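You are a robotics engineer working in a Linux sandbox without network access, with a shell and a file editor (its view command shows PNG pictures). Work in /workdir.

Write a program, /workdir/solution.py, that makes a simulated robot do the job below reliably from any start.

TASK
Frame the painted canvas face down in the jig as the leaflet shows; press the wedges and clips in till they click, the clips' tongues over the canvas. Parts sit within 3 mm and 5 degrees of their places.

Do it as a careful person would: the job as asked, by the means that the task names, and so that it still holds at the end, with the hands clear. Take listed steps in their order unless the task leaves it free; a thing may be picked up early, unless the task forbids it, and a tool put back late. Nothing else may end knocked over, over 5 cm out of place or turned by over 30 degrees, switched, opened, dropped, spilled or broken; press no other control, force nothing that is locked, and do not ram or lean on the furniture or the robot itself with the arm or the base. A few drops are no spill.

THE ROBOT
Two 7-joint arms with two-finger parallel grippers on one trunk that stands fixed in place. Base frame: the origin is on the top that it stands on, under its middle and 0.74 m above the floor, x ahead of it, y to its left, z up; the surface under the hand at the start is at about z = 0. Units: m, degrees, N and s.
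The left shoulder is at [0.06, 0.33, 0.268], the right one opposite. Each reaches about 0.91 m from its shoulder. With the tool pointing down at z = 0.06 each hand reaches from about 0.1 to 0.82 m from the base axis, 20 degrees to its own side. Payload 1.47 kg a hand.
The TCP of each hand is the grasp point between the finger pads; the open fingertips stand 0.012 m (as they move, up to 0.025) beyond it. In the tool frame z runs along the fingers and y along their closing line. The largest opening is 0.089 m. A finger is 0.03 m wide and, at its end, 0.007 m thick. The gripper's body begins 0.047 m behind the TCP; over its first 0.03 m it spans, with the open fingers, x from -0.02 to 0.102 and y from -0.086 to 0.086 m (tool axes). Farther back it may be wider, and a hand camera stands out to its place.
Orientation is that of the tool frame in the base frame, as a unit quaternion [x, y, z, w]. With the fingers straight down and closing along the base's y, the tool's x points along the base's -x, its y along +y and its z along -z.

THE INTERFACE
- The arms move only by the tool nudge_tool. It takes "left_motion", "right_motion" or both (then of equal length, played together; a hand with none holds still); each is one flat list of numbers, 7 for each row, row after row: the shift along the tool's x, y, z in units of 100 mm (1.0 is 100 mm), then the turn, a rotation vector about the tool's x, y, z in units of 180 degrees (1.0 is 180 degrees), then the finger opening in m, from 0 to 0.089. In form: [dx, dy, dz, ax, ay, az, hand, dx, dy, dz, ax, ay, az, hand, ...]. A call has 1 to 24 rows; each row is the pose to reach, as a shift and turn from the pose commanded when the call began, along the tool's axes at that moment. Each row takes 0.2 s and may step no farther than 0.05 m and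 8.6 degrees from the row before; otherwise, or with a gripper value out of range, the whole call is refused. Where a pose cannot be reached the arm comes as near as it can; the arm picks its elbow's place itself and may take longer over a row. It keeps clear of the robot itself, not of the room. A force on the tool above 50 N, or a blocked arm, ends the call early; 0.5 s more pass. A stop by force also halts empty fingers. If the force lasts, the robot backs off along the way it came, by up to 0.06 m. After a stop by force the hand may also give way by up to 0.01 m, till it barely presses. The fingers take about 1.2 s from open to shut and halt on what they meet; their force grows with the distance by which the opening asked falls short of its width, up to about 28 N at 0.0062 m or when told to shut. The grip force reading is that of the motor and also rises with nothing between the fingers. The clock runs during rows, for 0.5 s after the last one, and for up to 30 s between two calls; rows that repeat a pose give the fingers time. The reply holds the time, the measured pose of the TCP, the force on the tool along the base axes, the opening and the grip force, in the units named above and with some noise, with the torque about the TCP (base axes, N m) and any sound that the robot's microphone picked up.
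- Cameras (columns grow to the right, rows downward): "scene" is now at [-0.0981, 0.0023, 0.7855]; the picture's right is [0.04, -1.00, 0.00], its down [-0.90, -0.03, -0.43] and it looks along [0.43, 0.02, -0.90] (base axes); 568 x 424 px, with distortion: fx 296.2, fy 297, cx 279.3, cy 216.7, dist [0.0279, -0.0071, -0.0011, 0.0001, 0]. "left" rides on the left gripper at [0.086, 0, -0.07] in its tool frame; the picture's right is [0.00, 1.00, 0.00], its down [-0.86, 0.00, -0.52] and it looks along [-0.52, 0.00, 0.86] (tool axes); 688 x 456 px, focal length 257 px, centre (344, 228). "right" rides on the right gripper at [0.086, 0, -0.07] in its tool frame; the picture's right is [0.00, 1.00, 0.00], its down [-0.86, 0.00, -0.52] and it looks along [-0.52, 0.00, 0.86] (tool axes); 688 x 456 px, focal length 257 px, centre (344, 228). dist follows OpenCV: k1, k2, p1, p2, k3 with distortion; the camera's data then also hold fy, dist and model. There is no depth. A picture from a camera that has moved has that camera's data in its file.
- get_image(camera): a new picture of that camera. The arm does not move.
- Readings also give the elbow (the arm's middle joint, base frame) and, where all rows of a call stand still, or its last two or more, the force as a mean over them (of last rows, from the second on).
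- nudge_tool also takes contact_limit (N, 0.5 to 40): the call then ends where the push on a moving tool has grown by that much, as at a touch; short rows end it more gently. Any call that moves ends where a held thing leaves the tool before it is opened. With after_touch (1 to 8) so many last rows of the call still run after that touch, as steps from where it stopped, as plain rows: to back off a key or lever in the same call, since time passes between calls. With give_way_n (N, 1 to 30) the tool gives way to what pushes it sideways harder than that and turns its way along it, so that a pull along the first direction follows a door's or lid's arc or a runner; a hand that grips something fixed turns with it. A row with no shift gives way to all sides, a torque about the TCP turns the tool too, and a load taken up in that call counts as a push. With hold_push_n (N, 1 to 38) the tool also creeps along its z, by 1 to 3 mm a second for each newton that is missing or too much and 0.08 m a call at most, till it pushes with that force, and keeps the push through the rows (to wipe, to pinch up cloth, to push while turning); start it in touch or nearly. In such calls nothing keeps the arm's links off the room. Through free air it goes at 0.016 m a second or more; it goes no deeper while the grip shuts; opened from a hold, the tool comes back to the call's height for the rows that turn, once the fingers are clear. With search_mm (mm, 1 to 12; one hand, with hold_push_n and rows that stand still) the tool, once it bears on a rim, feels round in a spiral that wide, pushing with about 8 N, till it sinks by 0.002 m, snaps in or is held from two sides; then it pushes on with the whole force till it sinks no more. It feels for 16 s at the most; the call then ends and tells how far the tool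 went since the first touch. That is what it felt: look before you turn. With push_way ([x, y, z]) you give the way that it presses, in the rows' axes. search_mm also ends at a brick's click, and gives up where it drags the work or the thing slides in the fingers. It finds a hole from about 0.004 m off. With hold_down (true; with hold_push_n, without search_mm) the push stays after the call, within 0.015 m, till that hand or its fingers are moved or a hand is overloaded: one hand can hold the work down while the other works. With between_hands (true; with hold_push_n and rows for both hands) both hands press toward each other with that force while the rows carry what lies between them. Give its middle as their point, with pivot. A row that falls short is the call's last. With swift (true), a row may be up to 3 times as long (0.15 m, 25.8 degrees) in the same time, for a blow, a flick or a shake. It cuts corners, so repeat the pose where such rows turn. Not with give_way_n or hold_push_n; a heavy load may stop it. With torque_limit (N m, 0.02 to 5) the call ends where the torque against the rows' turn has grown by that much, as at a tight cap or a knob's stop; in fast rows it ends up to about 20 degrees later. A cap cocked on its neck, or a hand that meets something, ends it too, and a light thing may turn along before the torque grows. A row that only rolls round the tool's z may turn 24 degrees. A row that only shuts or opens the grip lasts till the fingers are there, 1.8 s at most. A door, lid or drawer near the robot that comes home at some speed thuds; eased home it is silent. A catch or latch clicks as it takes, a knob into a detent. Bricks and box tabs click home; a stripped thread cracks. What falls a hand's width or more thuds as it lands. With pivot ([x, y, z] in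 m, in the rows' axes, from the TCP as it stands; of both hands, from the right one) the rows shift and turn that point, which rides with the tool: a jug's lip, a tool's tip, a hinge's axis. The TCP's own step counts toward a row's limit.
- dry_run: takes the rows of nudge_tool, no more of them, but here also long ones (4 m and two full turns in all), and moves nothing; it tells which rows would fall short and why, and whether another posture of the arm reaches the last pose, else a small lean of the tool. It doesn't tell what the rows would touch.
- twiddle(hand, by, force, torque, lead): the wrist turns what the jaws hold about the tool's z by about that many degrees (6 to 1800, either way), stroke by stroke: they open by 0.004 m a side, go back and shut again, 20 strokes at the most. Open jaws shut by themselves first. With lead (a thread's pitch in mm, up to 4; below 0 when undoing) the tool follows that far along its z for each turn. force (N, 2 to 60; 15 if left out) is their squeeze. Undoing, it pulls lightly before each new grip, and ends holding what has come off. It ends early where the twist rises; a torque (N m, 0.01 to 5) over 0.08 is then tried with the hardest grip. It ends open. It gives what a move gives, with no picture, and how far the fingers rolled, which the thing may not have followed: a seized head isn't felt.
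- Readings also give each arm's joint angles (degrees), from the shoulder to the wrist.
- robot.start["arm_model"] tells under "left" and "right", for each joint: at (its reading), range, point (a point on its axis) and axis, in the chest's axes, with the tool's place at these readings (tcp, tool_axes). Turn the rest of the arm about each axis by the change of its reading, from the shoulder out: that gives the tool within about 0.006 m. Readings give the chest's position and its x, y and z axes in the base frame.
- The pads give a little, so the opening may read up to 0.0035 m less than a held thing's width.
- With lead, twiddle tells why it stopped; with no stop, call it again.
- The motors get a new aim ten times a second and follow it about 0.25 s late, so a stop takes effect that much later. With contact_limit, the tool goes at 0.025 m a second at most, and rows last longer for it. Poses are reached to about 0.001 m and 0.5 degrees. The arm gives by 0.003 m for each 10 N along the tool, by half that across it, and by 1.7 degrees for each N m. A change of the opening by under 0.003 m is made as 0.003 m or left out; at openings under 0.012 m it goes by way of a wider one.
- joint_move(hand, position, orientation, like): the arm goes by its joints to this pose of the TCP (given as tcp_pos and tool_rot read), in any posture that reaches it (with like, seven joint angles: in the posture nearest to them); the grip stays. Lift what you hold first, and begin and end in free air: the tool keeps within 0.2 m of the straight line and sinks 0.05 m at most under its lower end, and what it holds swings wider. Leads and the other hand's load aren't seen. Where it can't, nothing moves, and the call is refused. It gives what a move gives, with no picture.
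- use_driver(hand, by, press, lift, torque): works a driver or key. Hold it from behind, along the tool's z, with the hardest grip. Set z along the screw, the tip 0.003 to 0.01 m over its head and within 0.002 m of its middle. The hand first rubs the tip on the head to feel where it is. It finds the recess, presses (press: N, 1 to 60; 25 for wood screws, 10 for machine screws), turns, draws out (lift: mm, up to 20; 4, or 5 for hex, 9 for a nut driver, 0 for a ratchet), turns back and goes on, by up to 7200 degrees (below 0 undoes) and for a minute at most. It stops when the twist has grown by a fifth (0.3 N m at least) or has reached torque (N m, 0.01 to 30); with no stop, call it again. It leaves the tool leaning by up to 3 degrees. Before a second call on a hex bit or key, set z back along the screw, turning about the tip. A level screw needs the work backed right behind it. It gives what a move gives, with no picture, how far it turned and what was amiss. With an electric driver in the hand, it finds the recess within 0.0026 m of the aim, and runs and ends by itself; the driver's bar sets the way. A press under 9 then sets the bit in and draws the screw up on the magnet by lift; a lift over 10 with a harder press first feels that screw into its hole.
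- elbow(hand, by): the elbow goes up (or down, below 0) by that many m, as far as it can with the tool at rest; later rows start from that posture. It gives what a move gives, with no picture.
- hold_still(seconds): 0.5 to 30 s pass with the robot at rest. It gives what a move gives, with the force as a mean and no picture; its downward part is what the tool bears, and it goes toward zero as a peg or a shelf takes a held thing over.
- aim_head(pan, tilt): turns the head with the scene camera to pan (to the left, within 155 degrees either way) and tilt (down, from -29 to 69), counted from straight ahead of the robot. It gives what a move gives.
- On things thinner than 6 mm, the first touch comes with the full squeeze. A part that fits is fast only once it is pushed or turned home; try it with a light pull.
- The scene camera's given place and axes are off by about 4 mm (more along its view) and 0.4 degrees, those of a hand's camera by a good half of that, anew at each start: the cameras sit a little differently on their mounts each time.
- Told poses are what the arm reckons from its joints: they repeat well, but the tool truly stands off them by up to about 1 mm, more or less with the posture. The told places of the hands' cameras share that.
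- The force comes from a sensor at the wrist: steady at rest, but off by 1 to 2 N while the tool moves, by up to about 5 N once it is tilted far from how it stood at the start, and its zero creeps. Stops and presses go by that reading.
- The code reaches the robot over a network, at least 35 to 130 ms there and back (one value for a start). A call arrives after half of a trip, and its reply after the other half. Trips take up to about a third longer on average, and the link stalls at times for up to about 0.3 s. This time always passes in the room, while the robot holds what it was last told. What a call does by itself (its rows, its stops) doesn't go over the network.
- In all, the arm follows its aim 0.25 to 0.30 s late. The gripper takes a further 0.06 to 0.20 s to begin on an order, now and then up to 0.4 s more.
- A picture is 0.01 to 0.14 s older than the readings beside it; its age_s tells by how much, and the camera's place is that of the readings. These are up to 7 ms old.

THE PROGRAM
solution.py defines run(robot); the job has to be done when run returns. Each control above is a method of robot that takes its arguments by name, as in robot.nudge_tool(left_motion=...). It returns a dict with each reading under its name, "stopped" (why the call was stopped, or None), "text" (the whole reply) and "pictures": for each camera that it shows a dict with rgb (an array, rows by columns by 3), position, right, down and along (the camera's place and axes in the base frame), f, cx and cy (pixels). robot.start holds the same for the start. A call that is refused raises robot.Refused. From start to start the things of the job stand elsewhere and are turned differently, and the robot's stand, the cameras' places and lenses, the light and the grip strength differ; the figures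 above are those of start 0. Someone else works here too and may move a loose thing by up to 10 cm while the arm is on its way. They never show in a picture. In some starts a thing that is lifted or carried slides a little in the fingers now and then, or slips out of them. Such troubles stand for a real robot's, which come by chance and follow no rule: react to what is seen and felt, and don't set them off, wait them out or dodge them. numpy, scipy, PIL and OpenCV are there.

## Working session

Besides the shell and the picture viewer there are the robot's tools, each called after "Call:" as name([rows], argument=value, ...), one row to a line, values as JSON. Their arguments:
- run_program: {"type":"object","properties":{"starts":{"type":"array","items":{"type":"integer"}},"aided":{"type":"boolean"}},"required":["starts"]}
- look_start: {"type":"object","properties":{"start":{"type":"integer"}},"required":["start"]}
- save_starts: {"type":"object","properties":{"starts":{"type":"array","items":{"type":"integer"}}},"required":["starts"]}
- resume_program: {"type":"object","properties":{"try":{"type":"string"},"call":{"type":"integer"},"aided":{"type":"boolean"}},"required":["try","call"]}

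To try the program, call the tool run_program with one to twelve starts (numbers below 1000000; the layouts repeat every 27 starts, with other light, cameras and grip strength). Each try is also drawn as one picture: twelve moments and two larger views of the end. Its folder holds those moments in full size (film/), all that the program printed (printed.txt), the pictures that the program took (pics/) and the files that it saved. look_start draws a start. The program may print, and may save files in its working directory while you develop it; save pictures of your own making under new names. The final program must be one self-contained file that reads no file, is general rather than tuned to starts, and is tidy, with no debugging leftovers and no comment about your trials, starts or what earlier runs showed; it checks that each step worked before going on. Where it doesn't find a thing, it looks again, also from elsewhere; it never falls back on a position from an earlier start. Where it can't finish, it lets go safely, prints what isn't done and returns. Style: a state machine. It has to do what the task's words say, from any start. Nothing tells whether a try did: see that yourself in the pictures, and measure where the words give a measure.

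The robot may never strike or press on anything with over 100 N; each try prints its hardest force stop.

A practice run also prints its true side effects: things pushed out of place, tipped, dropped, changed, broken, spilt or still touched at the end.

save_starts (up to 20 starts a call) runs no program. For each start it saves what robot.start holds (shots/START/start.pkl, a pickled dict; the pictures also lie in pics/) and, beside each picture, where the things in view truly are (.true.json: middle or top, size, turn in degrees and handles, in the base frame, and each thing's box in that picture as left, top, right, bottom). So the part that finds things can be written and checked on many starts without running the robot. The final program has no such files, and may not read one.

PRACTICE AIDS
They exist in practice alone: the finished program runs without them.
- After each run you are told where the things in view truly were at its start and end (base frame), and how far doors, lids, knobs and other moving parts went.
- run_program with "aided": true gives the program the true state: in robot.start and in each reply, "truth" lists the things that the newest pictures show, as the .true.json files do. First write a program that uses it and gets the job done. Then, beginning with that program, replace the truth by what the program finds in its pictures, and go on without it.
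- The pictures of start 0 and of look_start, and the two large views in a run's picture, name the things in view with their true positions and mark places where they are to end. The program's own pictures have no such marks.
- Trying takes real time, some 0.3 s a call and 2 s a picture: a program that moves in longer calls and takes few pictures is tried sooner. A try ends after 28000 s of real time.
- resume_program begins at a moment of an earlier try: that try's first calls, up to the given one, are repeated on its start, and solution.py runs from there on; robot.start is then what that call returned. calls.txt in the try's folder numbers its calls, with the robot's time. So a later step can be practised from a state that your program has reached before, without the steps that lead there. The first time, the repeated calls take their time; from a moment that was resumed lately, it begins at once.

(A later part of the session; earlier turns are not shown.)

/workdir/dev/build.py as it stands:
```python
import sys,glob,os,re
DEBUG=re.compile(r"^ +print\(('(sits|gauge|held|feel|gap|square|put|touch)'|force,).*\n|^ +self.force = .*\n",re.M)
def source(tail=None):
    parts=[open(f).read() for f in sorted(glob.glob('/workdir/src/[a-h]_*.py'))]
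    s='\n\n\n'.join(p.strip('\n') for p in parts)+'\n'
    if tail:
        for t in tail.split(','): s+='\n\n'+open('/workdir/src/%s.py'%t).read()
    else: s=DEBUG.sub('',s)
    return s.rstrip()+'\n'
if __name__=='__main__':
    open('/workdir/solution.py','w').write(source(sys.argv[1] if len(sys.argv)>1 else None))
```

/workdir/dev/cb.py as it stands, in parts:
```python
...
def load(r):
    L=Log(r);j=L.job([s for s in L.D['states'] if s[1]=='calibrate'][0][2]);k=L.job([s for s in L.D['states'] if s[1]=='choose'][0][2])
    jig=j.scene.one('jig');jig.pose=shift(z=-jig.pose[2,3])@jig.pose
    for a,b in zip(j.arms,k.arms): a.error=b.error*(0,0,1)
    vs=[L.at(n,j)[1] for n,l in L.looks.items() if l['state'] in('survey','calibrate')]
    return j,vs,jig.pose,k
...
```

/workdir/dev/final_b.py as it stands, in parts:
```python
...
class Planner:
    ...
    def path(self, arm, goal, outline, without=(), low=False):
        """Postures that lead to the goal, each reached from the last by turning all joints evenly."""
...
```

```bash
cd /workdir; cat src/f_plan.py
```

```text
# ------------------------------------------------------------------ planning

HOVER = 48.0            # how far above a grip or a seat the hand stops to look
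ELBOW_ROOM = 9.0        # how much wider than a part the fingers open around it
TRAVEL_MARGIN = 9.0
LEANS = (0, 15, -15, 25, -25, 35, -35, 50, -50, 60, -60)
ROLL_LEANS = (20, 13, 27, 34, 45, 56, 63, 70, 0)


@dataclass(eq=False)
class Pinch:
    """Two opposite faces of a part that the pads can close on, and the patches that they must cover."""
    axis: np.ndarray
    centre: np.ndarray
    width: float
    patches: list
    cost: float = 0.0
    give: float = 0.0       # by how much the part may squash or turn narrower between the pads
    rough: bool = False     # whether it serves only to move the part to another spot of the mat


def patch(xs, ys, zs):
    return box(*[np.linspace(values[0], values[-1], 12 if len(values) > 1 else 1) for values in (xs, ys, zs)])


def moulding_pinch(x, rough=False):
    return Pinch(Y, np.array([x, 15, 12]), BACK_WIDTH, [patch((x - 13, x + 13), (15,), (9, 17))], abs(x) / 15, 0, rough)


PINCHES = {
    'moulding': [moulding_pinch(x) for x in (0, -22, 22)],
    'canvas': [Pinch(q[:3, 0], apply(q, (59.2, 0, 12)), CANVAS_HALF - CANVAS_OPENING,
                     [apply(q, patch((59.2,), (-13, 13), (11, 17)))], give=14.0) for q in QUARTERS],
    'wedge': [Pinch(Y, 7.5 * Z, 11.6, [patch((x,), (0,), (0, 15)) for x in (-10.8, 10.8)]),
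              Pinch(X, 7.5 * Z, 21.7, [patch((0,), (-5.8, 5.8), (0, 15))], 1.0),
              Pinch(Z, 7.5 * Z, WEDGE_HEIGHT, [patch((-10.8, 10.8), (-5.8, 5.8), (7.5,))], 1.0)],
    'clip': [Pinch(Y, 6 * Z, 16.0, [patch((-8, 8), (0,), (0, 12))]),
             Pinch(X, np.array([10, 0, 7]), 36.0, [patch((10,), (-8, 8), zs) for zs in ((0, 12), (7.5, 10.4))], 0.5)],
}
# In a part's own frame: the height of whatever surrounds it in its seat, and how low fingers may go.
SEAT_RIM = {'moulding': LIP_TOP, 'canvas': BACK_TOP - LIP_TOP, 'wedge': BACK_TOP - POCKET_FLOOR, 'clip': 0.0}
SEAT_FLOORS = {'moulding': (8.4,), 'canvas': (11.0,), 'wedge': (8.0, 5.5), 'clip': (1.2, -3.0)}


@dataclass(eq=False)
class Grip:
    """The tool's pose in a part's frame while it holds the part."""
    pose: np.ndarray
    pinch: Pinch
    short: float        # how far above its seat the part is when the fingertips reach the seat's rim
    cost: float

    @property
    def width(self):
        return self.pinch.width


@dataclass(eq=False)
class Move:
    """One pick and place: where the part goes, and the arm's postures above both ends."""
    thing: Thing
    arm: Arm
    grip: Grip
    target: np.ndarray
    seat: tuple
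    pick: np.ndarray
    place: np.ndarray
    cost: float
    gauging: bool = False       # whether the part is only felt where it stands

    @property
    def outcome(self):
        """Where the part lies after the move."""
        return self.target if self.seat else settled(self.thing.kind, self.target)


def pad_places(pinch, rotation, floors):
    """Where the TCP goes so that the pads cover most of a pinch but keep above each (up, height), and that share.

    A rough pinch is also taken off the middle of the pads, which spares a neighbour on the other side.
    """
    across, along, tip = rotation[:, 0], rotation[:, 2], tip_reach(pinch.width)
    offsets = box(np.arange(-20, 20.1, 0.5), np.arange(-8, 14, 0.25))
    tips = pinch.centre + offsets @ np.array([across, along])
    cover = np.ones(len(tips))
    for points in pinch.patches:
        local = (points - pinch.centre) @ np.c_[across, along]
        inside = (np.abs(local[:, 0] - offsets[:, :1]) < FINGER_HALF - 1) & (local[:, 1] < offsets[:, 1:] - 0.5)
        cover = np.minimum(cover, inside.mean(axis=1))
    for up, height in floors:
        cover[tips @ up - FINGER_HALF * abs(across @ up) < height] = 0
    merit = cover - 0.002 * np.abs(offsets[:, 0]) + 0.002 * np.minimum(offsets[:, 1], 8)
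    sideways = offsets[:, 0]
    for allowed in [sideways == side for side in range(-20, 21, 5)] if pinch.rough else [np.abs(sideways) <= 16]:
        best = np.argmax(merit + 2 * allowed)
        yield tips[best] - tip * along, cover[best]


def rough_pinches(kind, up):
    """Pinches that serve only to move a part aside: near a moulding's ends, across a small part anyhow."""
    shape = SHAPES[kind]
    if kind == 'moulding':
        yield from (moulding_pinch(x, rough=True) for x in (0, -45, 45, -60, 60))
    for heading in range(0, 180, 18) if kind in SMALL else ():
        frame = align(Z, up) @ turn(Z, heading)
        corners = apply(inverse(frame), shape.corners)
        middle, width = (corners.min(axis=0) + corners.max(axis=0)) / 2, np.ptp(corners[:, 0])
        yield Pinch(frame[:3, 0], apply(frame, middle), width, [shape.skin[::9]],
                    cost=float(heading % 90 > 0), give=width - 6, rough=True)


def grips_between(kind, up_now, up_next, seated, rough):
    """The ways to hold a part that has one direction up when it is taken and another when it is put."""
    corners, grips = SHAPES[kind].corners, []
    for pinch in rough_pinches(kind, up_now) if rough else PINCHES[kind]:
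        if max(abs(pinch.axis @ up_now), abs(pinch.axis @ up_next)) > 0.4:
            continue
        start, end = (unit(up - (up @ pinch.axis) * pinch.axis) for up in (up_now, up_next))
        roll = math.degrees(math.atan2(np.cross(start, end) @ pinch.axis, start @ end))
        if abs(roll) > 100:
            continue
        leans = [roll / 2 + lean for lean in LEANS] if abs(roll) < 50 else np.sign(roll) * np.array(ROLL_LEANS)
        rims = [(Z, height) for height in SEAT_FLOORS[kind]] if seated else [(start, (corners @ start).min())]
        for (rank, lean), rim in itertools.product(enumerate(leans), rims):
            along = -apply(turn(pinch.axis, lean), start)
            rotation = np.c_[np.cross(pinch.axis, along), pinch.axis, along]
            floors = [(up, (corners @ up).min() + 1.2) for up in (start, end) if kind != 'clip' or up[2] < 0.95]
            if kind == 'moulding' or kind == 'clip' and start[2] > 0.95:
                floors.append((Z, SEAT_FLOORS[kind][0]))
            for position, cover in pad_places(pinch, rotation, floors + [rim]):
                lowest = position[2] + tip_reach(pinch.width) * along[2] - FINGER_HALF * abs(rotation[2, 0])
                short = max(0.0, SEAT_RIM[kind] + 0.5 - lowest) * seated
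                if cover > (0.15 if rough else 0.3):
                    cost = pinch.cost + 0.7 * ((rank + 1) // 2) + 6 * max(0, 0.45 + 0.4 * rough - cover) + 0.3 * short
                    grips += [Grip(make_pose(rotation, position) @ half, pinch, short, cost) for half in QUARTERS[::2]]
    return grips


class Planner:
    """Finds grips, postures and paths that keep the arms and their loads clear of everything."""

    def __init__(self, scene):
        self.scene, self.known_grips, self.sites = scene, {}, {}
        self.banned = []        # the arms' names and tool poses at which something went wrong
        self.set_aside = []     # the parts that had to be moved aside

    def link_room(self, arm, balls, solids, parked):
        """How far the links keep from the bench, the things, the other arm and their own shoulder."""
        other = next(each for each in self.scene.arms if each is not arm)
        links = balls[:, 3:len(LINK_RADII)]
        room = (np.minimum(solids.distance(links), links[..., 2]) - LINK_RADII[3:]).min(axis=1)
        others = other.balls((other.home if parked else other.joints)[None])[1][0]
        between = np.linalg.norm(balls[:, 1:, None] - others, axis=3) - ARM_GAPS[1:]
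        own = np.linalg.norm(balls[:, 8:, None] - balls[:, None, :2], axis=3) - OWN_GAPS
        return np.min([room, between.min(axis=(1, 2)), own.min(axis=(1, 2))], axis=0)

    def site(self, arm, tool, width, without=(), hover=HOVER):
        """The cost and posture for coming straight down to a tool pose, or None where the arm can't."""
        key = (arm.name, tool.round(2).tobytes(), width, tuple(without), hover)
        if key not in self.sites:
            self.sites[key] = self._site(arm, tool, width, without, hover)
        return self.sites[key]

    def _site(self, arm, tool, width, without, hover):
        if np.linalg.norm(tool[:2, 3] - arm.base[:2]) > 900 or any(
                name == arm.name and max(apart(tool, pose)) < 8 for name, pose in self.banned):
            return None
        points = apply(tool, np.concatenate([hand_points(width + gap, 3.5) for gap in {0, ELBOW_ROOM * (width > 0)}]))
        points = points + np.array([0, 10, hover])[:, None, None] * Z
        near = [thing for thing in self.scene.things if thing not in without
                and np.linalg.norm(thing.middle - tool[:3, 3]) < thing.shape.radius + 230]
        firm = [thing for thing in near if thing.seat or thing.kind == 'jig' or self.scene.carries(thing, tool)]
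        if points[..., 2].min() < 0.5 or any(thing.distance(points) < 0.2 for thing in firm):
            return None
        room = min([self.scene.fixed.distance(points).min() - 3]
                   + [thing.distance(points) - 4 * (thing.kind == 'leaflet') for thing in near if thing not in firm])
        low = arm.postures(tool) if room > 1.5 else []
        if not len(low):
            return None
        high, reached = arm.solve(shift(z=hover) @ tool, low)
        solids = self.scene.solids(without)
        links = np.minimum(*(self.link_room(arm, arm.balls(joints)[1], solids, True) for joints in (low, high)))
        costs = (np.abs(low[:, 2]) + 0.15 * np.maximum(12 - links, 0) + 0.35 * max(7 - room, 0)
                 + 3 * np.maximum(np.abs(low[:, 3] - 2.0) - 0.85, 0) + 3 * np.maximum(np.abs(low[:, 6]) - 2.7, 0))
        costs[~(reached & arm.comfortable(high) & (links > 0))] = np.inf
        return (costs.min(), high[costs.argmin()]) if np.isfinite(costs.min()) else None

    def forget(self):
        self.sites = {}

    def grips(self, kind, pose, target, seated=False, rough=False):
        key = (kind, tuple(pose[2, :3].round(2)), tuple(target[2, :3].round(2)), seated, rough)
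        if key not in self.known_grips:
            self.known_grips[key] = grips_between(kind, pose[2, :3], target[2, :3], seated, rough)
        return self.known_grips[key]

    def moves(self, thing, pose, targets, rough=False):
        """Every workable move of a part from a pose to one of the (target, seat, cost), the likeliest first."""
        trials = []
        for target, seat, cost in targets:
            grips = self.grips(thing.kind, pose, target, seat is not None, rough)
            tools = np.array([pose, target])[:, None] @ np.reshape([grip.pose for grip in grips], (-1, 4, 4))
            low_camera = np.maximum(-tools[..., 2, 0], 0).sum(axis=0)
            for arm in self.scene.arms:
                reach = np.linalg.norm(tools[..., :2, 3] - 250 * tools[..., :2, 2] - arm.base[:2], axis=-1)
                strain = np.maximum(np.abs(reach - 450) - 170, 0).sum(axis=0) / 50
                trials += [(cost + grips[k].cost + 2 * low_camera[k], strain[k], arm, grips[k], target, seat)
                           for k in np.flatnonzero(reach.max(axis=0) < 800)]
        for cost, _, arm, grip, target, seat in sorted(trials, key=lambda trial: trial[0] + trial[1]):
            pick = self.site(arm, pose @ grip.pose, grip.width, [thing])
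            place = pick and self.site(arm, shift(z=grip.short) @ target @ grip.pose, grip.width, [thing])
            if place:
                travel = np.abs(pick[1] - place[1]).max() / 8
                yield Move(thing, arm, grip, target, seat, pick[1], place[1], cost + pick[0] + place[0] + travel)

    def chain(self, thing, pose, seats, length):
        """The first of so many moves that bring a part from a pose into one of the seats, and their cost."""
        if length == 1:
            moves = itertools.islice(self.moves(thing, pose, seats), 12)
            return min(moves, key=lambda move: move.cost, default=None)
        if not any(self.site(arm, pose @ grip.pose, grip.width, [thing]) for arm in self.scene.arms
                   for grip in self.grips(thing.kind, pose, pose)):
            return None
        found, tried = [], []
        for move in self.moves(thing, pose, self.scene.stations(thing, pose, length - 1)):
            if any(move.target is target for target in tried):
                continue
            tried.append(move.target)
            rest = self.chain(thing, move.outcome, seats, length - 1)
            if rest:
                move.cost += rest.cost + 1
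                found.append(move)
            if len(found) >= (4 if length == 2 else 1) or len(tried) >= (30 if length == 2 else 8):
                break
        return min(found, key=lambda move: move.cost, default=None)

    def next_move(self, kind):
        """The handiest move that brings a loose part of this kind nearer to a seat, or None."""
        loose = sorted((thing for thing in self.scene.of_kind(kind) if thing.loose),
                       key=lambda thing: (thing.seat is None, thing.failures, -thing.score))
        for thing in loose:
            doubtful = thing.tumbled and thing.pose[2, 2] > 0.9 and thing.failures < 5
            move = doubtful and (self.gauging(thing) or self.move_aside(thing))
            if move:
                return move
        for length in range(1, 5):
            moves = (self.chain(thing, thing.pose, self.scene.open_seats(thing), length) for thing in loose)
            moves = list(itertools.islice(filter(None, moves), 4 if length == 1 else 2))
            if moves:
                return min(moves, key=lambda move: move.cost + 3 * move.thing.failures)
        hindering = [other for other in self.scene.things
                     if other.loose and other.kind in PINCHES and other not in loose
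                     and (other.perched or any(other.distance(thing.middle[None]) < 40 for thing in loose))]
        return next(filter(None, map(self.move_aside, loose + hindering)), None)

    def gauging(self, thing):
        """A move that brings the fingers straight down over a part on the mat, or None."""
        for move in self.moves(thing, thing.pose, [(thing.pose, None, 0.0)] * (not thing.perched)):
            if move.grip.pose[2, 2] < -0.999:
                return replace(move, gauging=True)
        return None

    def move_aside(self, thing):
        """A move to bare mat, by any grip at all, for a part that is hemmed in or is in the way."""
        if self.set_aside.count(thing) >= 3:
            return None
        places = self.scene.mat_places(thing, [nearest_rest(thing.kind, thing.pose)])[:24]
        moves = itertools.islice(self.moves(thing, thing.pose, places, thing.kind != 'canvas'), 40)
        move = min(moves, key=lambda move: move.cost, default=None)
        self.set_aside += [thing] * (move is not None)
        return move

    def viewpoint(self, arm, spot, distances, avoid=()):
        """A posture from which the arm's camera sees a spot, from other directions than those to avoid."""
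        solids, trials = self.scene.solids(), []
        for (rank, distance), slant, heading in itertools.product(enumerate(distances), (20, 0, 35), range(0, 360, 30)):
            camera = (shift(*spot) @ turn(Z, heading) @ turn(X, 180 - slant) @ shift(z=-distance) @ turn(X, -11))
            tool = camera @ inverse(arm.mount)
            nearest = min([np.linalg.norm(unit(camera[:3, 3] - spot) - other) for other in avoid], default=1)
            wrist = np.linalg.norm(apply(tool, (0, 0, -250))[:2] - arm.base[:2])
            if wrist < 800 and not solids.hide((spot + 45 * Z)[None], camera[:3, 3])[0]:
                trials.append((rank + abs(slant - 20) / 25 + apart(tool, arm.pose)[1] / 150
                               + max(abs(wrist - 450) - 170, 0) / 60 + 4 * max(1 - 2 * nearest, 0), tool))
        for _, tool in sorted(trials, key=lambda trial: trial[0])[:70]:
            site = self._site(arm, tool, arm.asked, (), 0.0)
            if site and site[0] < 2.2 and self.room(arm, site[1][None], self.outline(arm), solids)[0] > TRAVEL_MARGIN:
                return site[1], tool
        return None

    @staticmethod
    def outline(arm, load=None):
        """Points over the hand and over the (shape, pose in the tool frame) that it carries."""
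        points = [hand_points(max(arm.width, 0), 8)]
        if load:
            points += [apply(load[1], each[::len(each) // 150 + 1]) for each in (load[0].points, load[0].skin)]
        return np.concatenate(points)

    def room(self, arm, joints, outline, solids):
        poses, balls = arm.balls(joints)
        points = apply_many(poses, outline)
        return np.minimum(np.minimum(solids.distance(points), points[..., 2]).min(axis=1),
                          self.link_room(arm, balls, solids, False) + TRAVEL_MARGIN)

    def path(self, arm, goal, outline, without=(), low=False):
        """Postures that lead to the goal, each reached from the last by turning all joints evenly."""
        shares = np.linspace(0, 1, 5)[:, None]
        seeds = arm.joints + shares * (goal - arm.joints)
        poses = arm.forward(seeds)[0]
        poses[:, 2, 3] = poses[0, 2, 3] + shares[:, 0] * (poses[-1, 2, 3] - poses[0, 2, 3])
        detours = [shift(x, 0, z) for x in (0, -70, -150, 70, 150) for z in (0, 30, 90, 200, 330)]
        vias, reached = arm.solve(np.concatenate([d @ poses for d in detours]), np.tile(seeds, (len(detours), 1)))
        nodes = np.r_[[arm.joints, goal, *arm.trail[-8:]], vias[reached & arm.comfortable(vias)]]
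        solids = self.scene.obstacles(without)
        for margin in (TRAVEL_MARGIN, TRAVEL_MARGIN / 3):
            route = self._route(arm, nodes, lambda joints: self.room(arm, joints, outline, solids), margin, low)
            if route:
                return nodes[route]
        raise Trouble(f'no clear path for the {arm.name} arm')

    @staticmethod
    def _route(arm, nodes, room, margin, low):
        """The shortest way from the first posture to the second by way of the others, or None."""
        places, rooms = arm.forward(nodes)[0][:, :3, 3], {}
        level = max(places[0, 2], places[1, 2])

        def room_at(node):
            if node not in rooms:
                rooms[node] = room(nodes[[node]])[0]
            return rooms[node]

        def length(a, b):
            return (np.abs(nodes[a] - nodes[b]).max() + np.linalg.norm(places[a] - places[b]) / 400 + 0.5
                    + max(places[b, 2] - level, 0) / (25 if low else 300))

        def is_free(a, b):
            if b > 1 and room_at(b) < margin:
                return False
            count = int(np.abs(nodes[a] - nodes[b]).max() / 0.1 + np.linalg.norm(places[a] - places[b]) / 25) + 3
            shares = np.linspace(0, 1, count)[:, None]
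            joints = nodes[a] + shares * (nodes[b] - nodes[a])
            way = arm.forward(joints)[0][:, :3, 3]
            stray = way - places[a] - shares * (places[b] - places[a])
            if (np.linalg.norm(stray, axis=1).max() > 140 or way[:, 2].min() < way[[0, -1], 2].min() - 30
                    or low and stray[:, 2].max() > 25):
                return False
            # Next to an end that is itself in a tight place, less room will do.
            needs = [room_at(end) - 1 + np.linalg.norm(way - places[end], axis=1) / 8 for end in (a, b)]
            needs = np.minimum(margin, np.min(needs, axis=0))
            return all((room(joints[first::6]) > needs[first::6]).all()
                       for first in (3, 0, 5, 2, 4, 1) if first < count)

        queue, came_from, checks = [(0.0, 0.0, 0, 0)], {}, 0
        while queue and checks < 1500:
            _, cost, node, before = heapq.heappop(queue)
            checks += node not in came_from
            if node in came_from or node and not is_free(before, node):
                continue
            came_from[node] = before
            if node == 1:
                route = [1]
                while came_from[route[-1]]:
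                    route.append(came_from[route[-1]])
                return route[::-1]
            for other in set(range(1, len(nodes))) - set(came_from):
                total = cost + length(node, other)
                heapq.heappush(queue, (total + (length(other, 1) if other > 1 else 0), total, other, node))
        return None
```

Call:
run_program(starts=[131,133], aided=true)

```text
start 131: the program ran to its end; ended at 936 s after 502 calls; force stops 0; side effects: none; picture: runs/058_start131/film.png
truly, at the start (base frame, m): frame molding middle [0.318, 0.075, 0.009], turned -172.0 degrees; frame molding middle [0.323, 0.175, 0.009], turned -162.0 degrees; frame molding middle [0.315, -0.279, 0.009], turned -2.0 degrees; frame molding middle [0.336, -0.357, 0.009], turned 9.0 degrees; painted canvas middle [0.434, -0.528, 0.013], turned -125.0 degrees; corner wedge middle [0.163, 0.351, 0.008], turned -144.0 degrees; canvas clip middle [0.507, 0.369, 0.008], turned 162.0 degrees; corner wedge middle [0.51, 0.191, 0.008], turned -71.0 degrees; canvas clip middle [0.616, 0.238, 0.008], turned -115.0 degrees; corner wedge middle [0.463, 0.16, 0.008], turned -58.0 degrees; canvas clip middle [0.459, 0.07, 0.008], turned 133.0 degrees; corner wedge middle [0.252, 0.26, 0.008], turned -23.0 degrees; canvas clip middle [0.096, 0.13, 0.008], turned 33.0 degrees; framing leaflet middle [0.596, -0.094, 0.133], turned -92.0 degrees; clip block middle [0.35, 0.32, 0.007], turned -90.0 degrees
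truly, at the end (base frame, m): frame molding middle [0.306, -0.012, 0.021], turned 180.0 degrees; frame molding middle [0.394, -0.1, 0.021], turned 90.0 degrees; frame molding middle [0.306, -0.189, 0.021], turned 0.0 degrees; frame molding middle [0.217, -0.1, 0.021], turned -90.0 degrees; painted canvas middle [0.305, -0.099, 0.028], turned 0.0 degrees; corner wedge middle [0.217, -0.189, 0.027], turned -91.0 degrees; canvas clip middle [0.306, -0.018, 0.031], turned -180.0 degrees; corner wedge middle [0.395, -0.189, 0.027], turned 180.0 degrees; canvas clip middle [0.224, -0.1, 0.031], turned -90.0 degrees; corner wedge middle [0.394, -0.011, 0.027], turned -90.0 degrees; canvas clip middle [0.387, -0.1, 0.031], turned 90.0 degrees; corner wedge middle [0.217, -0.011, 0.027], turned -1.0 degrees; canvas clip middle [0.306, -0.182, 0.031], turned 0.0 degrees; felt pad middle [0.435, -0.528, 0.002], turned -125.0 degrees; blue watercolor pan middle [0.335, 0.908, 0.008], turned -84.0 degrees; clip block middle [0.346, 0.319, 0.007], turned -90.0 degrees
Trouble: the clip is not in the fingers
calls 502 looks 86 cpu 89 troubles 1

start 133: the program ran to its end; ended at 972 s after 549 calls; force stops 0; side effects: none; picture: runs/058_start133/film.png
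truly, at the start (base frame, m): frame molding middle [0.237, 0.111, 0.009], turned 9.0 degrees; frame molding middle [0.339, 0.183, 0.009], turned -1.0 degrees; frame molding middle [0.22, -0.238, 0.009], turned -1.0 degrees; frame molding middle [0.307, -0.322, 0.009], turned 5.0 degrees; painted canvas middle [0.283, -0.497, 0.013], turned -75.0 degrees; corner wedge middle [0.505, 0.353, 0.008], turned -81.0 degrees; canvas clip middle [0.211, 0.253, 0.008], turned 143.0 degrees; corner wedge middle [0.454, 0.418, 0.008], turned -179.0 degrees; corner wedge middle [0.353, 0.255, 0.008], turned 38.0 degrees; corner wedge middle [0.298, 0.475, 0.008], turned -176.0 degrees; canvas clip middle [0.222, 0.315, 0.01], turned -103.0 degrees; framing leaflet middle [0.558, -0.106, 0.133], turned -91.0 degrees; clip block middle [0.313, 0.345, 0.007], turned -99.0 degrees
truly, at the end (base frame, m): frame molding middle [0.344, -0.051, 0.021], turned 90.0 degrees; frame molding middle [0.255, -0.139, 0.021], turned 0.0 degrees; frame molding middle [0.255, 0.038, 0.021], turned 180.0 degrees; frame molding middle [0.167, -0.051, 0.021], turned -90.0 degrees; painted canvas middle [0.255, -0.05, 0.028], turned 0.0 degrees; corner wedge middle [0.344, 0.038, 0.027], turned -91.0 degrees; canvas clip middle [0.255, 0.031, 0.031], turned 180.0 degrees; corner wedge middle [0.166, -0.14, 0.027], turned -91.0 degrees; canvas clip middle [0.255, -0.132, 0.031], turned 0.0 degrees; corner wedge middle [0.166, 0.038, 0.027], turned -180.0 degrees; canvas clip middle [0.337, -0.051, 0.031], turned 90.0 degrees; corner wedge middle [0.344, -0.139, 0.027], turned 179.0 degrees; canvas clip middle [0.174, -0.051, 0.031], turned -90.0 degrees; felt pad middle [0.283, -0.496, 0.002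], turned -75.0 degrees; clip block middle [0.312, 0.346, 0.007], turned -99.0 degrees
Trouble: the wedge is not in the fingers
Trouble: the fingers met something above the clip
calls 549 looks 89 cpu 92 troubles 2
```

```bash
cd /workdir/dev; python3 build.py; cmp ../solution.py final_b.py && echo clean; ./ts.sh '058*'; grep -n -B22 -A14 'Trouble' ../runs/058_start131/trace.txt | cut -c1-190
```

```text
clean
058_start131  |46 mo(319,76)>mo2 l c0.0 |66 mo(315,-278)>mo0 l c0.1 |84 mo(322,175)>mo1 r c0.2 |105 mo(337,-356)>mo3 r c0.8 |122 we(463,160)>we1 r12 c1.0 |145 we(253,261)>we2 r12 c1.5 |167 we(510,192)>we0 r12 c1.3 |190 we(162,352)>mat l24 c9.9 |206 we(299,80)>we3 l22 c2.0 |228 ca(435,-528)>ca0 r c0.1 |246 cl(617,239)>bl0 l36 c5.5 |265 cl(280,325)>cl3 l16 c1.4 |287 cl(508,373)>bl0 l36 c5.7 f3.2 |306 cl(280,326)>cl2 r16 c1.5 |331 cl(460,74)>mat r36 c8.5 |345 cl(300,100)>bl1 r36 c4.4 |362 cl(331,319)>cl1 l16 c0.7 |386 cl(96,132)>mat l36 c10.5 |400 cl(300,101)>bl1 r36 c4.1 |422 cl(329,324)>cl0 l16 c0.7 !clip is not in the fingers S1 |439 cl(373,126)>mat l36 c13.4 |454 cl(305,105)>bl0 l36 c6.3 |473 cl(277,319)>cl0 r16 c1.8 
058_start133  |48 mo(339,182)>mo0 l c0.1 t1 |73 mo(236,111)>mo1 r c0.2 |93 mo(306,-321)>mo3 l c0.8 |114 mo(219,-238)>mo2 l c1.9 |132 we(503,351)>we1 l12 c1.0 |156 we(352,254)>we0 l12 c1.0 |159 we(452,416)>we0 l12 c1.0 !wedge is not in the fingers |171 we(299,474)>we0 l12 c1.3 |194 we(273,260)>we2 r12 c1.5 |220 we(463,206)>mat l22 c2.2 |237 we(360,120)>mat r22 c7.7 |254 we(265,120)>mat r12 c0.0 |272 we(266,120)>we3 l12 c1.7 |297 ca(282,-496)>ca0 r c0.2 |314 cl(141,481)>bl0 l36 c4.5 |336 cl(380,334)>cl1 l16 c0.1 |359 cl(212,251)>bl0 l36 c4.5 |378 cl(399,330)>cl2 l16 c0.1 |401 cl(148,409)>mat l36 c13.2 |417 cl(280,140)>bl0 l36 c4.1 |436 cl(379,335)>cl0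 l16 c0.1 |459 cl(221,315)>mat r16 c9.2 !fingers met something above the clip |469 cl(221,315)>mat l16 c9.4 |487 cl(280,140)>mat l36 c11.6 |502 cl(284,145)>bl0 l36 c4.0 f2.2 |521 cl(400,332)>cl3 l16 c0.2 
678-== release @418 cpu76
679-419 t794 nudge r  p[339.6 305.4  37.4] F[ 0.4 -0.6  0.3] w35.9  
680-420 t796 nudge r  p[339.5 305.3  37.2] F[ 0.3 -0.7 -0.7] w44.8  
681-421 t797 nudge r  p[339.5 305.6  85.2] F[ 0.4 -0.9 -0.5] w44.8  
682-== check @421 cpu76
683-422 look right
684->> put True [ 0.73 -0.22  0.    0.   -0.   -1.53] 0.79
685-== choose @422 cpu76
686-== approach @422 cpu76 clip [329. 324.  16.]->('clip', 0) left w16 cost0.7
687-423 t799 nudge l  p[299.5 620.1 330.2] F[-0.1  0.6 -0.2] w24.9  
688-424 t801 joint r  p[ 437.9 -178.5  207.4] F[ 0.3 -0.6 -0.7] w44.8  
689-425 t803 joint r  p[ 300.1 -620.   330. ] F[ 0.1  0.1 -0.3] w44.8  
690-426 t807 joint l  p[320.8 320.   88.6] F[-0.2  1.2 -0.5] w24.9  
691-427 look left
692-== grasp @427 cpu76
693-428 t809 nudge l  p[319.3 318.8  73.3] F[-0.1  0.9  0.2] w24.9  
694-429 t812 nudge l cont=3.0 p[319.4 318.9  40.5] F[-0.2  1.3 -0.2] w24.9  
695-430 t813 nudge l  p[319.2 318.9  40.3] F[ 0.   1.1 -0.2] w16.0  
696-== carry @430 cpu76
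697-431 t815 nudge l  p[319.6 319.1  70.8] F[ 0.6  1.2 -0.2] w16.0  
698-432 t816 joint l  p[318.  225.7  78.7] F[ 0.1  0.9 -0.1] w16.0  
699-433 t818 joint l  p[365.3 -41.9 116.1] F[-0.3 -0.5 -1.1] w0.0 stopped (left hand): the held thing left the tool; the commanded pose is now the measured one 
700:>> Trouble: the clip is not in the fingers
701-== recover @433 cpu77
702-434 t820 nudge l  p[370.9 -35.  116.8] F[ 0.1  0.7 -0.4] w24.9  
703-435 look left
704-== choose @435 cpu77
705-== search @435 cpu77
706-436 t821 joint l  p[371.  -25.4 143.5] F[0.4 0.6 0.1] w24.9  
707-437 look left
708-438 t824 joint l  p[362.3 -28.3 143.8] F[0.2 0.8 0. ] w24.9  
709-439 look left
710-== choose @439 cpu77
711-== approach @439 cpu80 clip [373. 126.  10.]->[294. 108.] left w36 cost13.4
712-440 t828 nudge l  p[362.3 -28.3 143.7] F[ 0.3  0.8 -0.2] w44.8  
713-441 t830 joint l  p[379.2 120.4  73.8] F[ 0.   0.6 -0.3] w44.8  
714-442 look left
```

```bash
cd /workdir/dev; grep -n -B14 -A10 'Trouble' ../runs/058_start133/trace.txt | cut -c1-190; cat lg.py
```

```text
229-159 look left
230-== choose @159 cpu30
231-== approach @159 cpu30 wedge [452. 416.   7.]->('wedge', 0) left w12 cost1.0
232-160 t281 nudge l  p[352.1 253.6  81.2] F[ 0.1 -0.5 -0.1] w20.8  
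233-161 t283 joint l  p[452.2 416.2  80.8] F[ 0.  -0.5 -0.1] w20.8  
234-162 look left
235-== grasp @162 cpu31
236-163 t285 nudge l  p[453.2 417.9  65.8] F[ 0.2 -0.4  0. ] w20.8  
237-164 t288 nudge l cont=3.0 p[454.3 418.   32.9] F[ 0.  -0.4 -0.1] w20.8  
238-165 t290 nudge l  p[454.  418.   32.9] F[ 0.1 -0.4 -0.1] w12.0  
239-== carry @165 cpu31
240-166 t291 nudge l  p[453.7 418.   62.7] F[ 0.1 -0.3 -0.2] w12.0  
241-167 t292 joint l  p[430.4 288.8  72.7] F[-0.1 -0.3 -0.2] w12.0  
242-168 t294 joint l  p[453.3 107.5  89.2] F[-0.7 -1.7 -0.6] w0.0 stopped (left hand): the held thing left the tool; the commanded pose is now the measured one 
243:>> Trouble: the wedge is not in the fingers
244-== recover @168 cpu31
245-169 t296 nudge l  p[458.7 117.4  88.9] F[ 0.  -0.6  0. ] w20.8  
246-170 t297 nudge l  p[456.7 117.2 110.1] F[ 0.  -0.4 -0.1] w20.8  
247-171 look left
248-== choose @171 cpu32
249-== approach @171 cpu32 wedge [299. 474.   8.]->('wedge', 0) left w12 cost1.3
250-172 t299 nudge l  p[456.7 117.2 109.9] F[ 0.  -0.4  0. ] w20.8  
251-173 t302 joint l  p[298.  474.   81.3] F[ 0.2 -0.5 -0.2] w20.8  
252-174 look left
253-== grasp @174 cpu33
--
722-458 t809 nudge l hold=24.0 push=[-1.3417340564161062e-09, -3.4183971855618486e-10, 1.0] p[ 254.7 -143.2   65.7] F[-5.1  9.9 23.7] w0.0  {'heard': 'snap'}
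723->> 24.0 -0.1 [-5.1  9.9 23.7] 1
724-459 t811 nudge l  p[ 254.4 -141.9  113.2] F[-0.3 -0.2 -0.2] w0.0  
725-== choose @459 cpu73
726-== approach @459 cpu76 clip [221. 315.  10.]->[280. 130.] right w16 cost9.2
727-460 t815 nudge r  p[ 300.9 -620.2  329.6] F[-0.1 -0.1  0.2] w24.4  
728-461 t817 joint l  p[363.8 262.9 221.5] F[-0.3 -0.2 -0.1] w0.0  
729-462 t819 joint l  p[299.1 620.  330.5] F[-0.5 -0.2 -0.1] w0.0  
730-463 t822 joint r  p[ 513.2 -202.4  292.5] F[-1.2 -0.6  0.3] w24.4  
731-464 t824 joint r  p[241.  309.6  73.8] F[-1.4 -0.8 -0.1] w24.4  
732-465 look right
733-== grasp @465 cpu77
734-466 t826 nudge r  p[242.  311.1  59.6] F[-0.5 -0.3  0.2] w24.4  
735-467 t829 nudge r cont=3.0 p[241.3 311.8  31.1] F[-0.5 -0.5  0.9] w24.4 TOUCH 
736:>> Trouble: the fingers met something above the clip
737-== recover @467 cpu77
738-468 t831 nudge r  p[241.7 310.9 109.9] F[-0.3 -0.2  0. ] w24.4  
739-469 look right
740-== choose @469 cpu77
741-== approach @469 cpu80 clip [221. 315.  10.]->[287. 133.] left w16 cost9.4
742-470 t836 nudge l  p[300.  619.6 330.4] F[-0.2  0.  -0.2] w24.8  
743-471 t838 joint r  p[ 514.  -202.8  291.9] F[-1.  -0.7  0.2] w24.4  
744-472 t840 joint r  p[ 301.8 -619.5  329.4] F[-0.2 -0.2  0.3] w24.4  
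745-473 t843 joint l  p[231.2 311.4  77.3] F[-0.5 -0.4 -0.1] w24.8  
746-474 look left
from tr import *
from PIL import Image
exec(open('/workdir/src/t_log.py').read().split('STATES =')[0].replace('np.set_printoptions','#'))
class Log:
    def __init__(s,run):
        s.dir=sorted(glob.glob('/workdir/runs/%s*'%run))[0]; s.D=pickle.load(open(s.dir+'/log.pkl','rb'))
        s.looks={l['n']:l for l in s.D['looks']}
        s.files=sorted(glob.glob(s.dir+'/pics/*_left.png')+glob.glob(s.dir+'/pics/*_right.png'),key=lambda f:int(os.path.basename(f).split('_')[0]))
        s.files=[f for f in s.files if not os.path.basename(f).startswith('000_')][-len(s.looks):]
        s.files=dict(zip(s.looks,s.files))
    def job(s,snap):
        rb=Rb();rb.start=s.D['start'];j=Job(rb);restore(j,snap);return j
    def state(s,n,name=None):
        return s.job([x for x in s.D['states'] if x[0]==n and name in (None,x[1])][0][2])
    def at(s,n,job=None):
        l=s.looks[n];j=job or s.job(l['snap']);a=next(a for a in j.arms if a.name==l['arm'])
        cam=l['told']@a.mount;a.pose=shift(*-a.error)@l['told'];a.width=l['opening']
        pic=dict(rgb=np.array(Image.open(s.files[n]).convert('RGB')),right=cam[:3,0],down=cam[:3,1],along=cam[:3,2],position=cam[:3,3]/1000,f=l['focal'],cx=l['centre'][0]+.5,cy=l['centre'][1]+.5)
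        return j,View(a,pic)
    def after(s,n):
        return s.job([x for x in s.D['states'] if x[0]>=n][0][2])
    def truth(s,n): return s.looks[n]['truth']
def zoom(view,things,centre,half=60,scale=5,screens=(),dots=True):
    c=view.project(np.asarray(centre,float))[0];u0,v0=int(c[0]-half),int(c[1]-half)
    im=cv2.warpAffine(bgr(dict(rgb=view.rgb)),np.array([[scale,0,(.5-u0)*scale-.5],[0,scale,(.5-v0)*scale-.5]]),(int(2*half*scale),)*2,flags=cv2.INTER_CUBIC)
    im=(255*(im/255.)**0.7).astype(np.uint8)
    for t in things if dots else []:
        e=match_edges(view,t.shape,t.pose,2,screens)
        if len(e.points):
            for u,v in (view.project(e.points)[0]+.5-(u0,v0))*scale: cv2.circle(im,(int(u),int(v)),1,(255,255,0),-1)
    return im
def d6(a,b): return untwist(inverse(a)@b)*[1,1,1,57.3,57.3,57.3]
```

Call:
run_program(starts=[107,108,109,110,111,112])

```text
start 107: the program ran to its end; ended at 901 s after 497 calls; force stops 0; side effects: none; picture: runs/059_start107/film.png
truly, at the start (base frame, m): 
truly, at the end (base frame, m): frame molding middle [0.306, -0.112, 0.021], turned -180.0 degrees; frame molding middle [0.394, -0.201, 0.021], turned 90.0 degrees; frame molding middle [0.217, -0.201, 0.021], turned -90.0 degrees; frame molding middle [0.306, -0.289, 0.021], turned 0.0 degrees; painted canvas middle [0.306, -0.2, 0.028], turned -90.0 degrees; corner wedge middle [0.395, -0.289, 0.027], turned 0.0 degrees; canvas clip middle [0.306, -0.118, 0.031], turned -179.0 degrees; corner wedge middle [0.394, -0.112, 0.027], turned -90.0 degrees; canvas clip middle [0.387, -0.2, 0.031], turned 90.0 degrees; corner wedge middle [0.217, -0.29, 0.027], turned -90.0 degrees; canvas clip middle [0.306, -0.282, 0.031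], turned 0.0 degrees; corner wedge middle [0.217, -0.112, 0.027], turned -180.0 degrees; canvas clip middle [0.224, -0.201, 0.031], turned -90.0 degrees; felt pad middle [0.428, -0.625, 0.002], turned -85.0 degrees; blue watercolor pan middle [0.335, 0.808, 0.008], turned -84.0 degrees; brush rest middle [0.415, 0.85, 0.007], turned -90.0 degrees
Trouble: the moulding has been moved
Trouble: the moulding is not in the fingers
Trouble: the clip is not in the fingers

start 108: the program ran to its end; ended at 961 s after 540 calls; force stops 0; side effects: none; picture: runs/059_start108/film.png
truly, at the start (base frame, m): 
truly, at the end (base frame, m): frame molding middle [0.306, 0.088, 0.021], turned 180.0 degrees; frame molding middle [0.394, -0.001, 0.021], turned 90.0 degrees; frame molding middle [0.305, -0.089, 0.021], turned 0.0 degrees; frame molding middle [0.217, -0.001, 0.021], turned -90.0 degrees; painted canvas middle [0.305, -0.001, 0.028], turned -90.0 degrees; corner wedge middle [0.217, 0.088, 0.027], turned 0.0 degrees; canvas clip middle [0.306, 0.081, 0.031], turned 180.0 degrees; corner wedge middle [0.394, -0.089, 0.027], turned 0.0 degrees; canvas clip middle [0.387, -0.001, 0.031], turned 90.0 degrees; corner wedge middle [0.394, 0.088, 0.027], turned 90.0 degrees; canvas clip middle [0.224, -0.001, 0.031], turned -90.0 degrees; corner wedge middle [0.216, -0.09, 0.027], turned 90.0 degrees; canvas clip middle [0.305, -0.082, 0.031], turned 0.0 degrees; felt pad middle [0.354, -0.449, 0.002], turned -93.0 degrees; clip block middle [0.349, 0.421, 0.007], turned -90.0 degrees
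Trouble: the moulding is not in the fingers
Trouble: the clip is not in the fingers

start 109: the program ran to its end; ended at 859 s after 476 calls; force stops 0; side effects: none; picture: runs/059_start109/film.png
truly, at the start (base frame, m): frame molding middle [0.212, 0.088, 0.009], turned 0.0 degrees; frame molding middle [0.409, 0.188, 0.009], turned 179.0 degrees; frame molding middle [0.276, -0.286, 0.009], turned 3.0 degrees; frame molding middle [0.346, -0.353, 0.009], turned 0.0 degrees; painted canvas middle [0.24, -0.494, 0.013], turned -83.0 degrees; corner wedge middle [0.192, 0.263, 0.008], turned 98.0 degrees; canvas clip middle [0.336, 0.426, 0.008], turned 147.0 degrees; corner wedge middle [0.378, 0.133, 0.008], turned -77.0 degrees; canvas clip middle [0.347, 0.252, 0.008], turned 7.0 degrees; corner wedge middle [0.385, 0.06, 0.008], turned -54.0 degrees; canvas clip middle [0.562, 0.207, 0.008], turned 125.0 degrees; corner wedge middle [0.514, 0.25, 0.008], turned 14.0 degrees; canvas clip middle [0.268, 0.259, 0.008], turned 9.0 degrees; framing leaflet middle [0.618, -0.095, 0.133], turned -90.0 degrees; clip block middle [0.35, 0.32, 0.007], turned -90.0 degrees
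truly, at the end (base frame, m): frame molding middle [0.305, -0.189, 0.021], turned 0.0 degrees; frame molding middle [0.306, -0.013, 0.021], turned -180.0 degrees; frame molding middle [0.217, -0.101, 0.021], turned -90.0 degrees; frame molding middle [0.394, -0.101, 0.021], turned 90.0 degrees; painted canvas middle [0.306, -0.101, 0.028], turned 0.0 degrees; corner wedge middle [0.216, -0.19, 0.027], turned 90.0 degrees; canvas clip middle [0.223, -0.101, 0.031], turned -90.0 degrees; corner wedge middle [0.394, -0.012, 0.027], turned -90.0 degrees; canvas clip middle [0.387, -0.101, 0.031], turned 90.0 degrees; corner wedge middle [0.217, -0.012, 0.027], turned 0.0 degrees; canvas clip middle [0.305, -0.182, 0.031], turned 0.0 degrees; corner wedge middle [0.394, -0.189, 0.027], turned -1.0 degrees; canvas clip middle [0.306, -0.019, 0.031], turned -180.0 degrees; felt pad middle [0.24, -0.494, 0.002], turned -83.0 degrees; clip block middle [0.35, 0.32, 0.007], turned -90.0 degrees
Trouble: the left arm fell short

start 110: the program ran to its end; ended at 832 s after 442 calls; force stops 0; side effects: none; picture: runs/059_start110/film.png
truly, at the start (base frame, m): 
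truly, at the end (base frame, m): frame molding middle [0.306, -0.011, 0.021], turned -180.0 degrees; frame molding middle [0.394, -0.1, 0.021], turned 90.0 degrees; frame molding middle [0.306, -0.189, 0.021], turned 0.0 degrees; frame molding middle [0.217, -0.1, 0.021], turned -90.0 degrees; painted canvas middle [0.305, -0.099, 0.028], turned -90.0 degrees; corner wedge middle [0.217, -0.011, 0.027], turned -180.0 degrees; canvas clip middle [0.306, -0.018, 0.031], turned -180.0 degrees; corner wedge middle [0.217, -0.189, 0.027], turned 90.0 degrees; canvas clip middle [0.387, -0.1, 0.031], turned 90.0 degrees; corner wedge middle [0.394, -0.011, 0.027], turned -90.0 degrees; canvas clip middle [0.305, -0.182, 0.031], turned 0.0 degrees; corner wedge middle [0.395, -0.189, 0.027], turned 180.0 degrees; canvas clip middle [0.224, -0.1, 0.031], turned -90.0 degrees; felt pad middle [0.223, -0.547, 0.002], turned -108.0 degrees; blue watercolor pan middle [0.335, 0.908, 0.008], turned -84.0 degrees; clip block middle [0.351, 0.32, 0.007], turned -90.0 degrees
Trouble: the wedge is not in the fingers

start 111: the program ran to its end; ended at 820 s after 465 calls; force stops 0; side effects: none; picture: runs/059_start111/film.png
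truly, at the start (base frame, m): 
truly, at the end (base frame, m): frame molding middle [0.306, 0.288, 0.021], turned 180.0 degrees; frame molding middle [0.217, 0.2, 0.021], turned -90.0 degrees; frame molding middle [0.306, 0.112, 0.021], turned 0.0 degrees; frame molding middle [0.394, 0.199, 0.021], turned 90.0 degrees; painted canvas middle [0.306, 0.2, 0.028], turned -90.0 degrees; corner wedge middle [0.394, 0.288, 0.027], turned -91.0 degrees; canvas clip middle [0.224, 0.2, 0.031], turned -90.0 degrees; corner wedge middle [0.395, 0.111, 0.027], turned 179.0 degrees; canvas clip middle [0.306, 0.282, 0.031], turned 180.0 degrees; corner wedge middle [0.217, 0.289, 0.027], turned 0.0 degrees; canvas clip middle [0.387, 0.199, 0.031], turned 90.0 degrees; corner wedge middle [0.217, 0.111, 0.027], turned -88.0 degrees; canvas clip middle [0.306, 0.118, 0.031], turned 0.0 degrees; clip block middle [0.35, 0.62, 0.007], turned -90.0 degrees

start 112: the program ran to its end; ended at 813 s after 452 calls; force stops 0; side effects: none; picture: runs/059_start112/film.png
truly, at the start (base frame, m): frame molding middle [0.355, 0.099, 0.009], turned -180.0 degrees; frame molding middle [0.208, 0.182, 0.009], turned -178.0 degrees; frame molding middle [0.269, -0.292, 0.009], turned -5.0 degrees; frame molding middle [0.342, -0.358, 0.009], turned -1.0 degrees; painted canvas middle [0.424, -0.512, 0.013], turned -92.0 degrees; corner wedge middle [0.126, 0.263, 0.008], turned 2.0 degrees; canvas clip middle [0.163, 0.073, 0.008], turned 65.0 degrees; corner wedge middle [0.469, -0.032, 0.008], turned 143.0 degrees; canvas clip middle [0.356, 0.175, 0.008], turned -59.0 degrees; corner wedge middle [0.085, 0.035, 0.008], turned -30.0 degrees;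 canvas clip middle [0.514, 0.181, 0.008], turned -27.0 degrees; corner wedge middle [0.412, 0.45, 0.008], turned 107.0 degrees; canvas clip middle [0.419, 0.196, 0.008], turned 65.0 degrees; framing leaflet middle [0.607, -0.069, 0.133], turned -92.0 degrees; clip block middle [0.35, 0.32, 0.007], turned -90.0 degrees; felt pad middle [0.424, -0.512, 0.002], turned -92.0 degrees
truly, at the end (base frame, m): frame molding middle [0.306, -0.011, 0.021], turned 180.0 degrees; frame molding middle [0.394, -0.1, 0.021], turned 90.0 degrees; frame molding middle [0.217, -0.1, 0.021], turned -90.0 degrees; frame molding middle [0.305, -0.189, 0.021], turned 0.0 degrees; painted canvas middle [0.305, -0.1, 0.028], turned -90.0 degrees; corner wedge middle [0.217, -0.189, 0.027], turned 90.0 degrees; canvas clip middle [0.305, -0.182, 0.031], turned 0.0 degrees; corner wedge middle [0.394, -0.189, 0.027], turned 180.0 degrees; canvas clip middle [0.387, -0.1, 0.031], turned 90.0 degrees; corner wedge middle [0.217, -0.011, 0.027], turned 0.0 degrees; canvas clip middle [0.306, -0.018, 0.031], turned -180.0 degrees; corner wedge middle [0.394, -0.011, 0.027], turned 90.0 degrees; canvas clip middle [0.223, -0.1, 0.031], turned -90.0 degrees; felt pad middle [0.424, -0.512, 0.002], turned -92.0 degrees; blue watercolor pan middle [0.335, 0.908, 0.008], turned -84.0 degrees; clip block middle [0.349, 0.32, 0.007], turned -90.0 degrees
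```

```bash
cd /workdir; python3 - <<'P'
import glob,os,json,numpy as np,cv2
cent={132:(.306,-.15),131:(.306,-.1),127:(.255,-.05),133:(.255,-.05),107:(.306,-.2),108:(.306,0),109:(.306,-.1),110:(.306,-.1),111:(.306,.2),112:(.306,-.1)}
tiles=[]
for s,c in cent.items():
    d=glob.glob('runs/05[79]_start%d'%s)[0]
    f=sorted([p for p in glob.glob(d+'/pics/*.png') if 'scene' not in p],key=lambda p:int(os.path.basename(p).split('_')[0]))[-1]
    j=json.load(open(f[:-4]+'.json')); im=cv2.imread(f)
    g=np.linspace(.14,-.14,330); P=np.stack([c[0]+g[:,None]+0*g[None],c[1]+g[None]+0*g[:,None],np.full((330,330),.032)],-1)-j['position']
    z=P@j['along']; u=j['f']*(P@j['right'])/z+j['cx']-.5; v=j['f']*(P@j['down'])/z+j['cy']-.5
    t=cv2.remap(im,u.astype('f4'),v.astype('f4'),cv2.INTER_CUBIC); cv2.putText(t,str(s),(4,18),0,.6,(0,255,255),2); tiles.append(t)
cv2.imwrite('dev/ends.png',np.vstack([np.hstack(tiles[:5]),np.hstack(tiles[5:])]))
P
```

```text
(no output)
```

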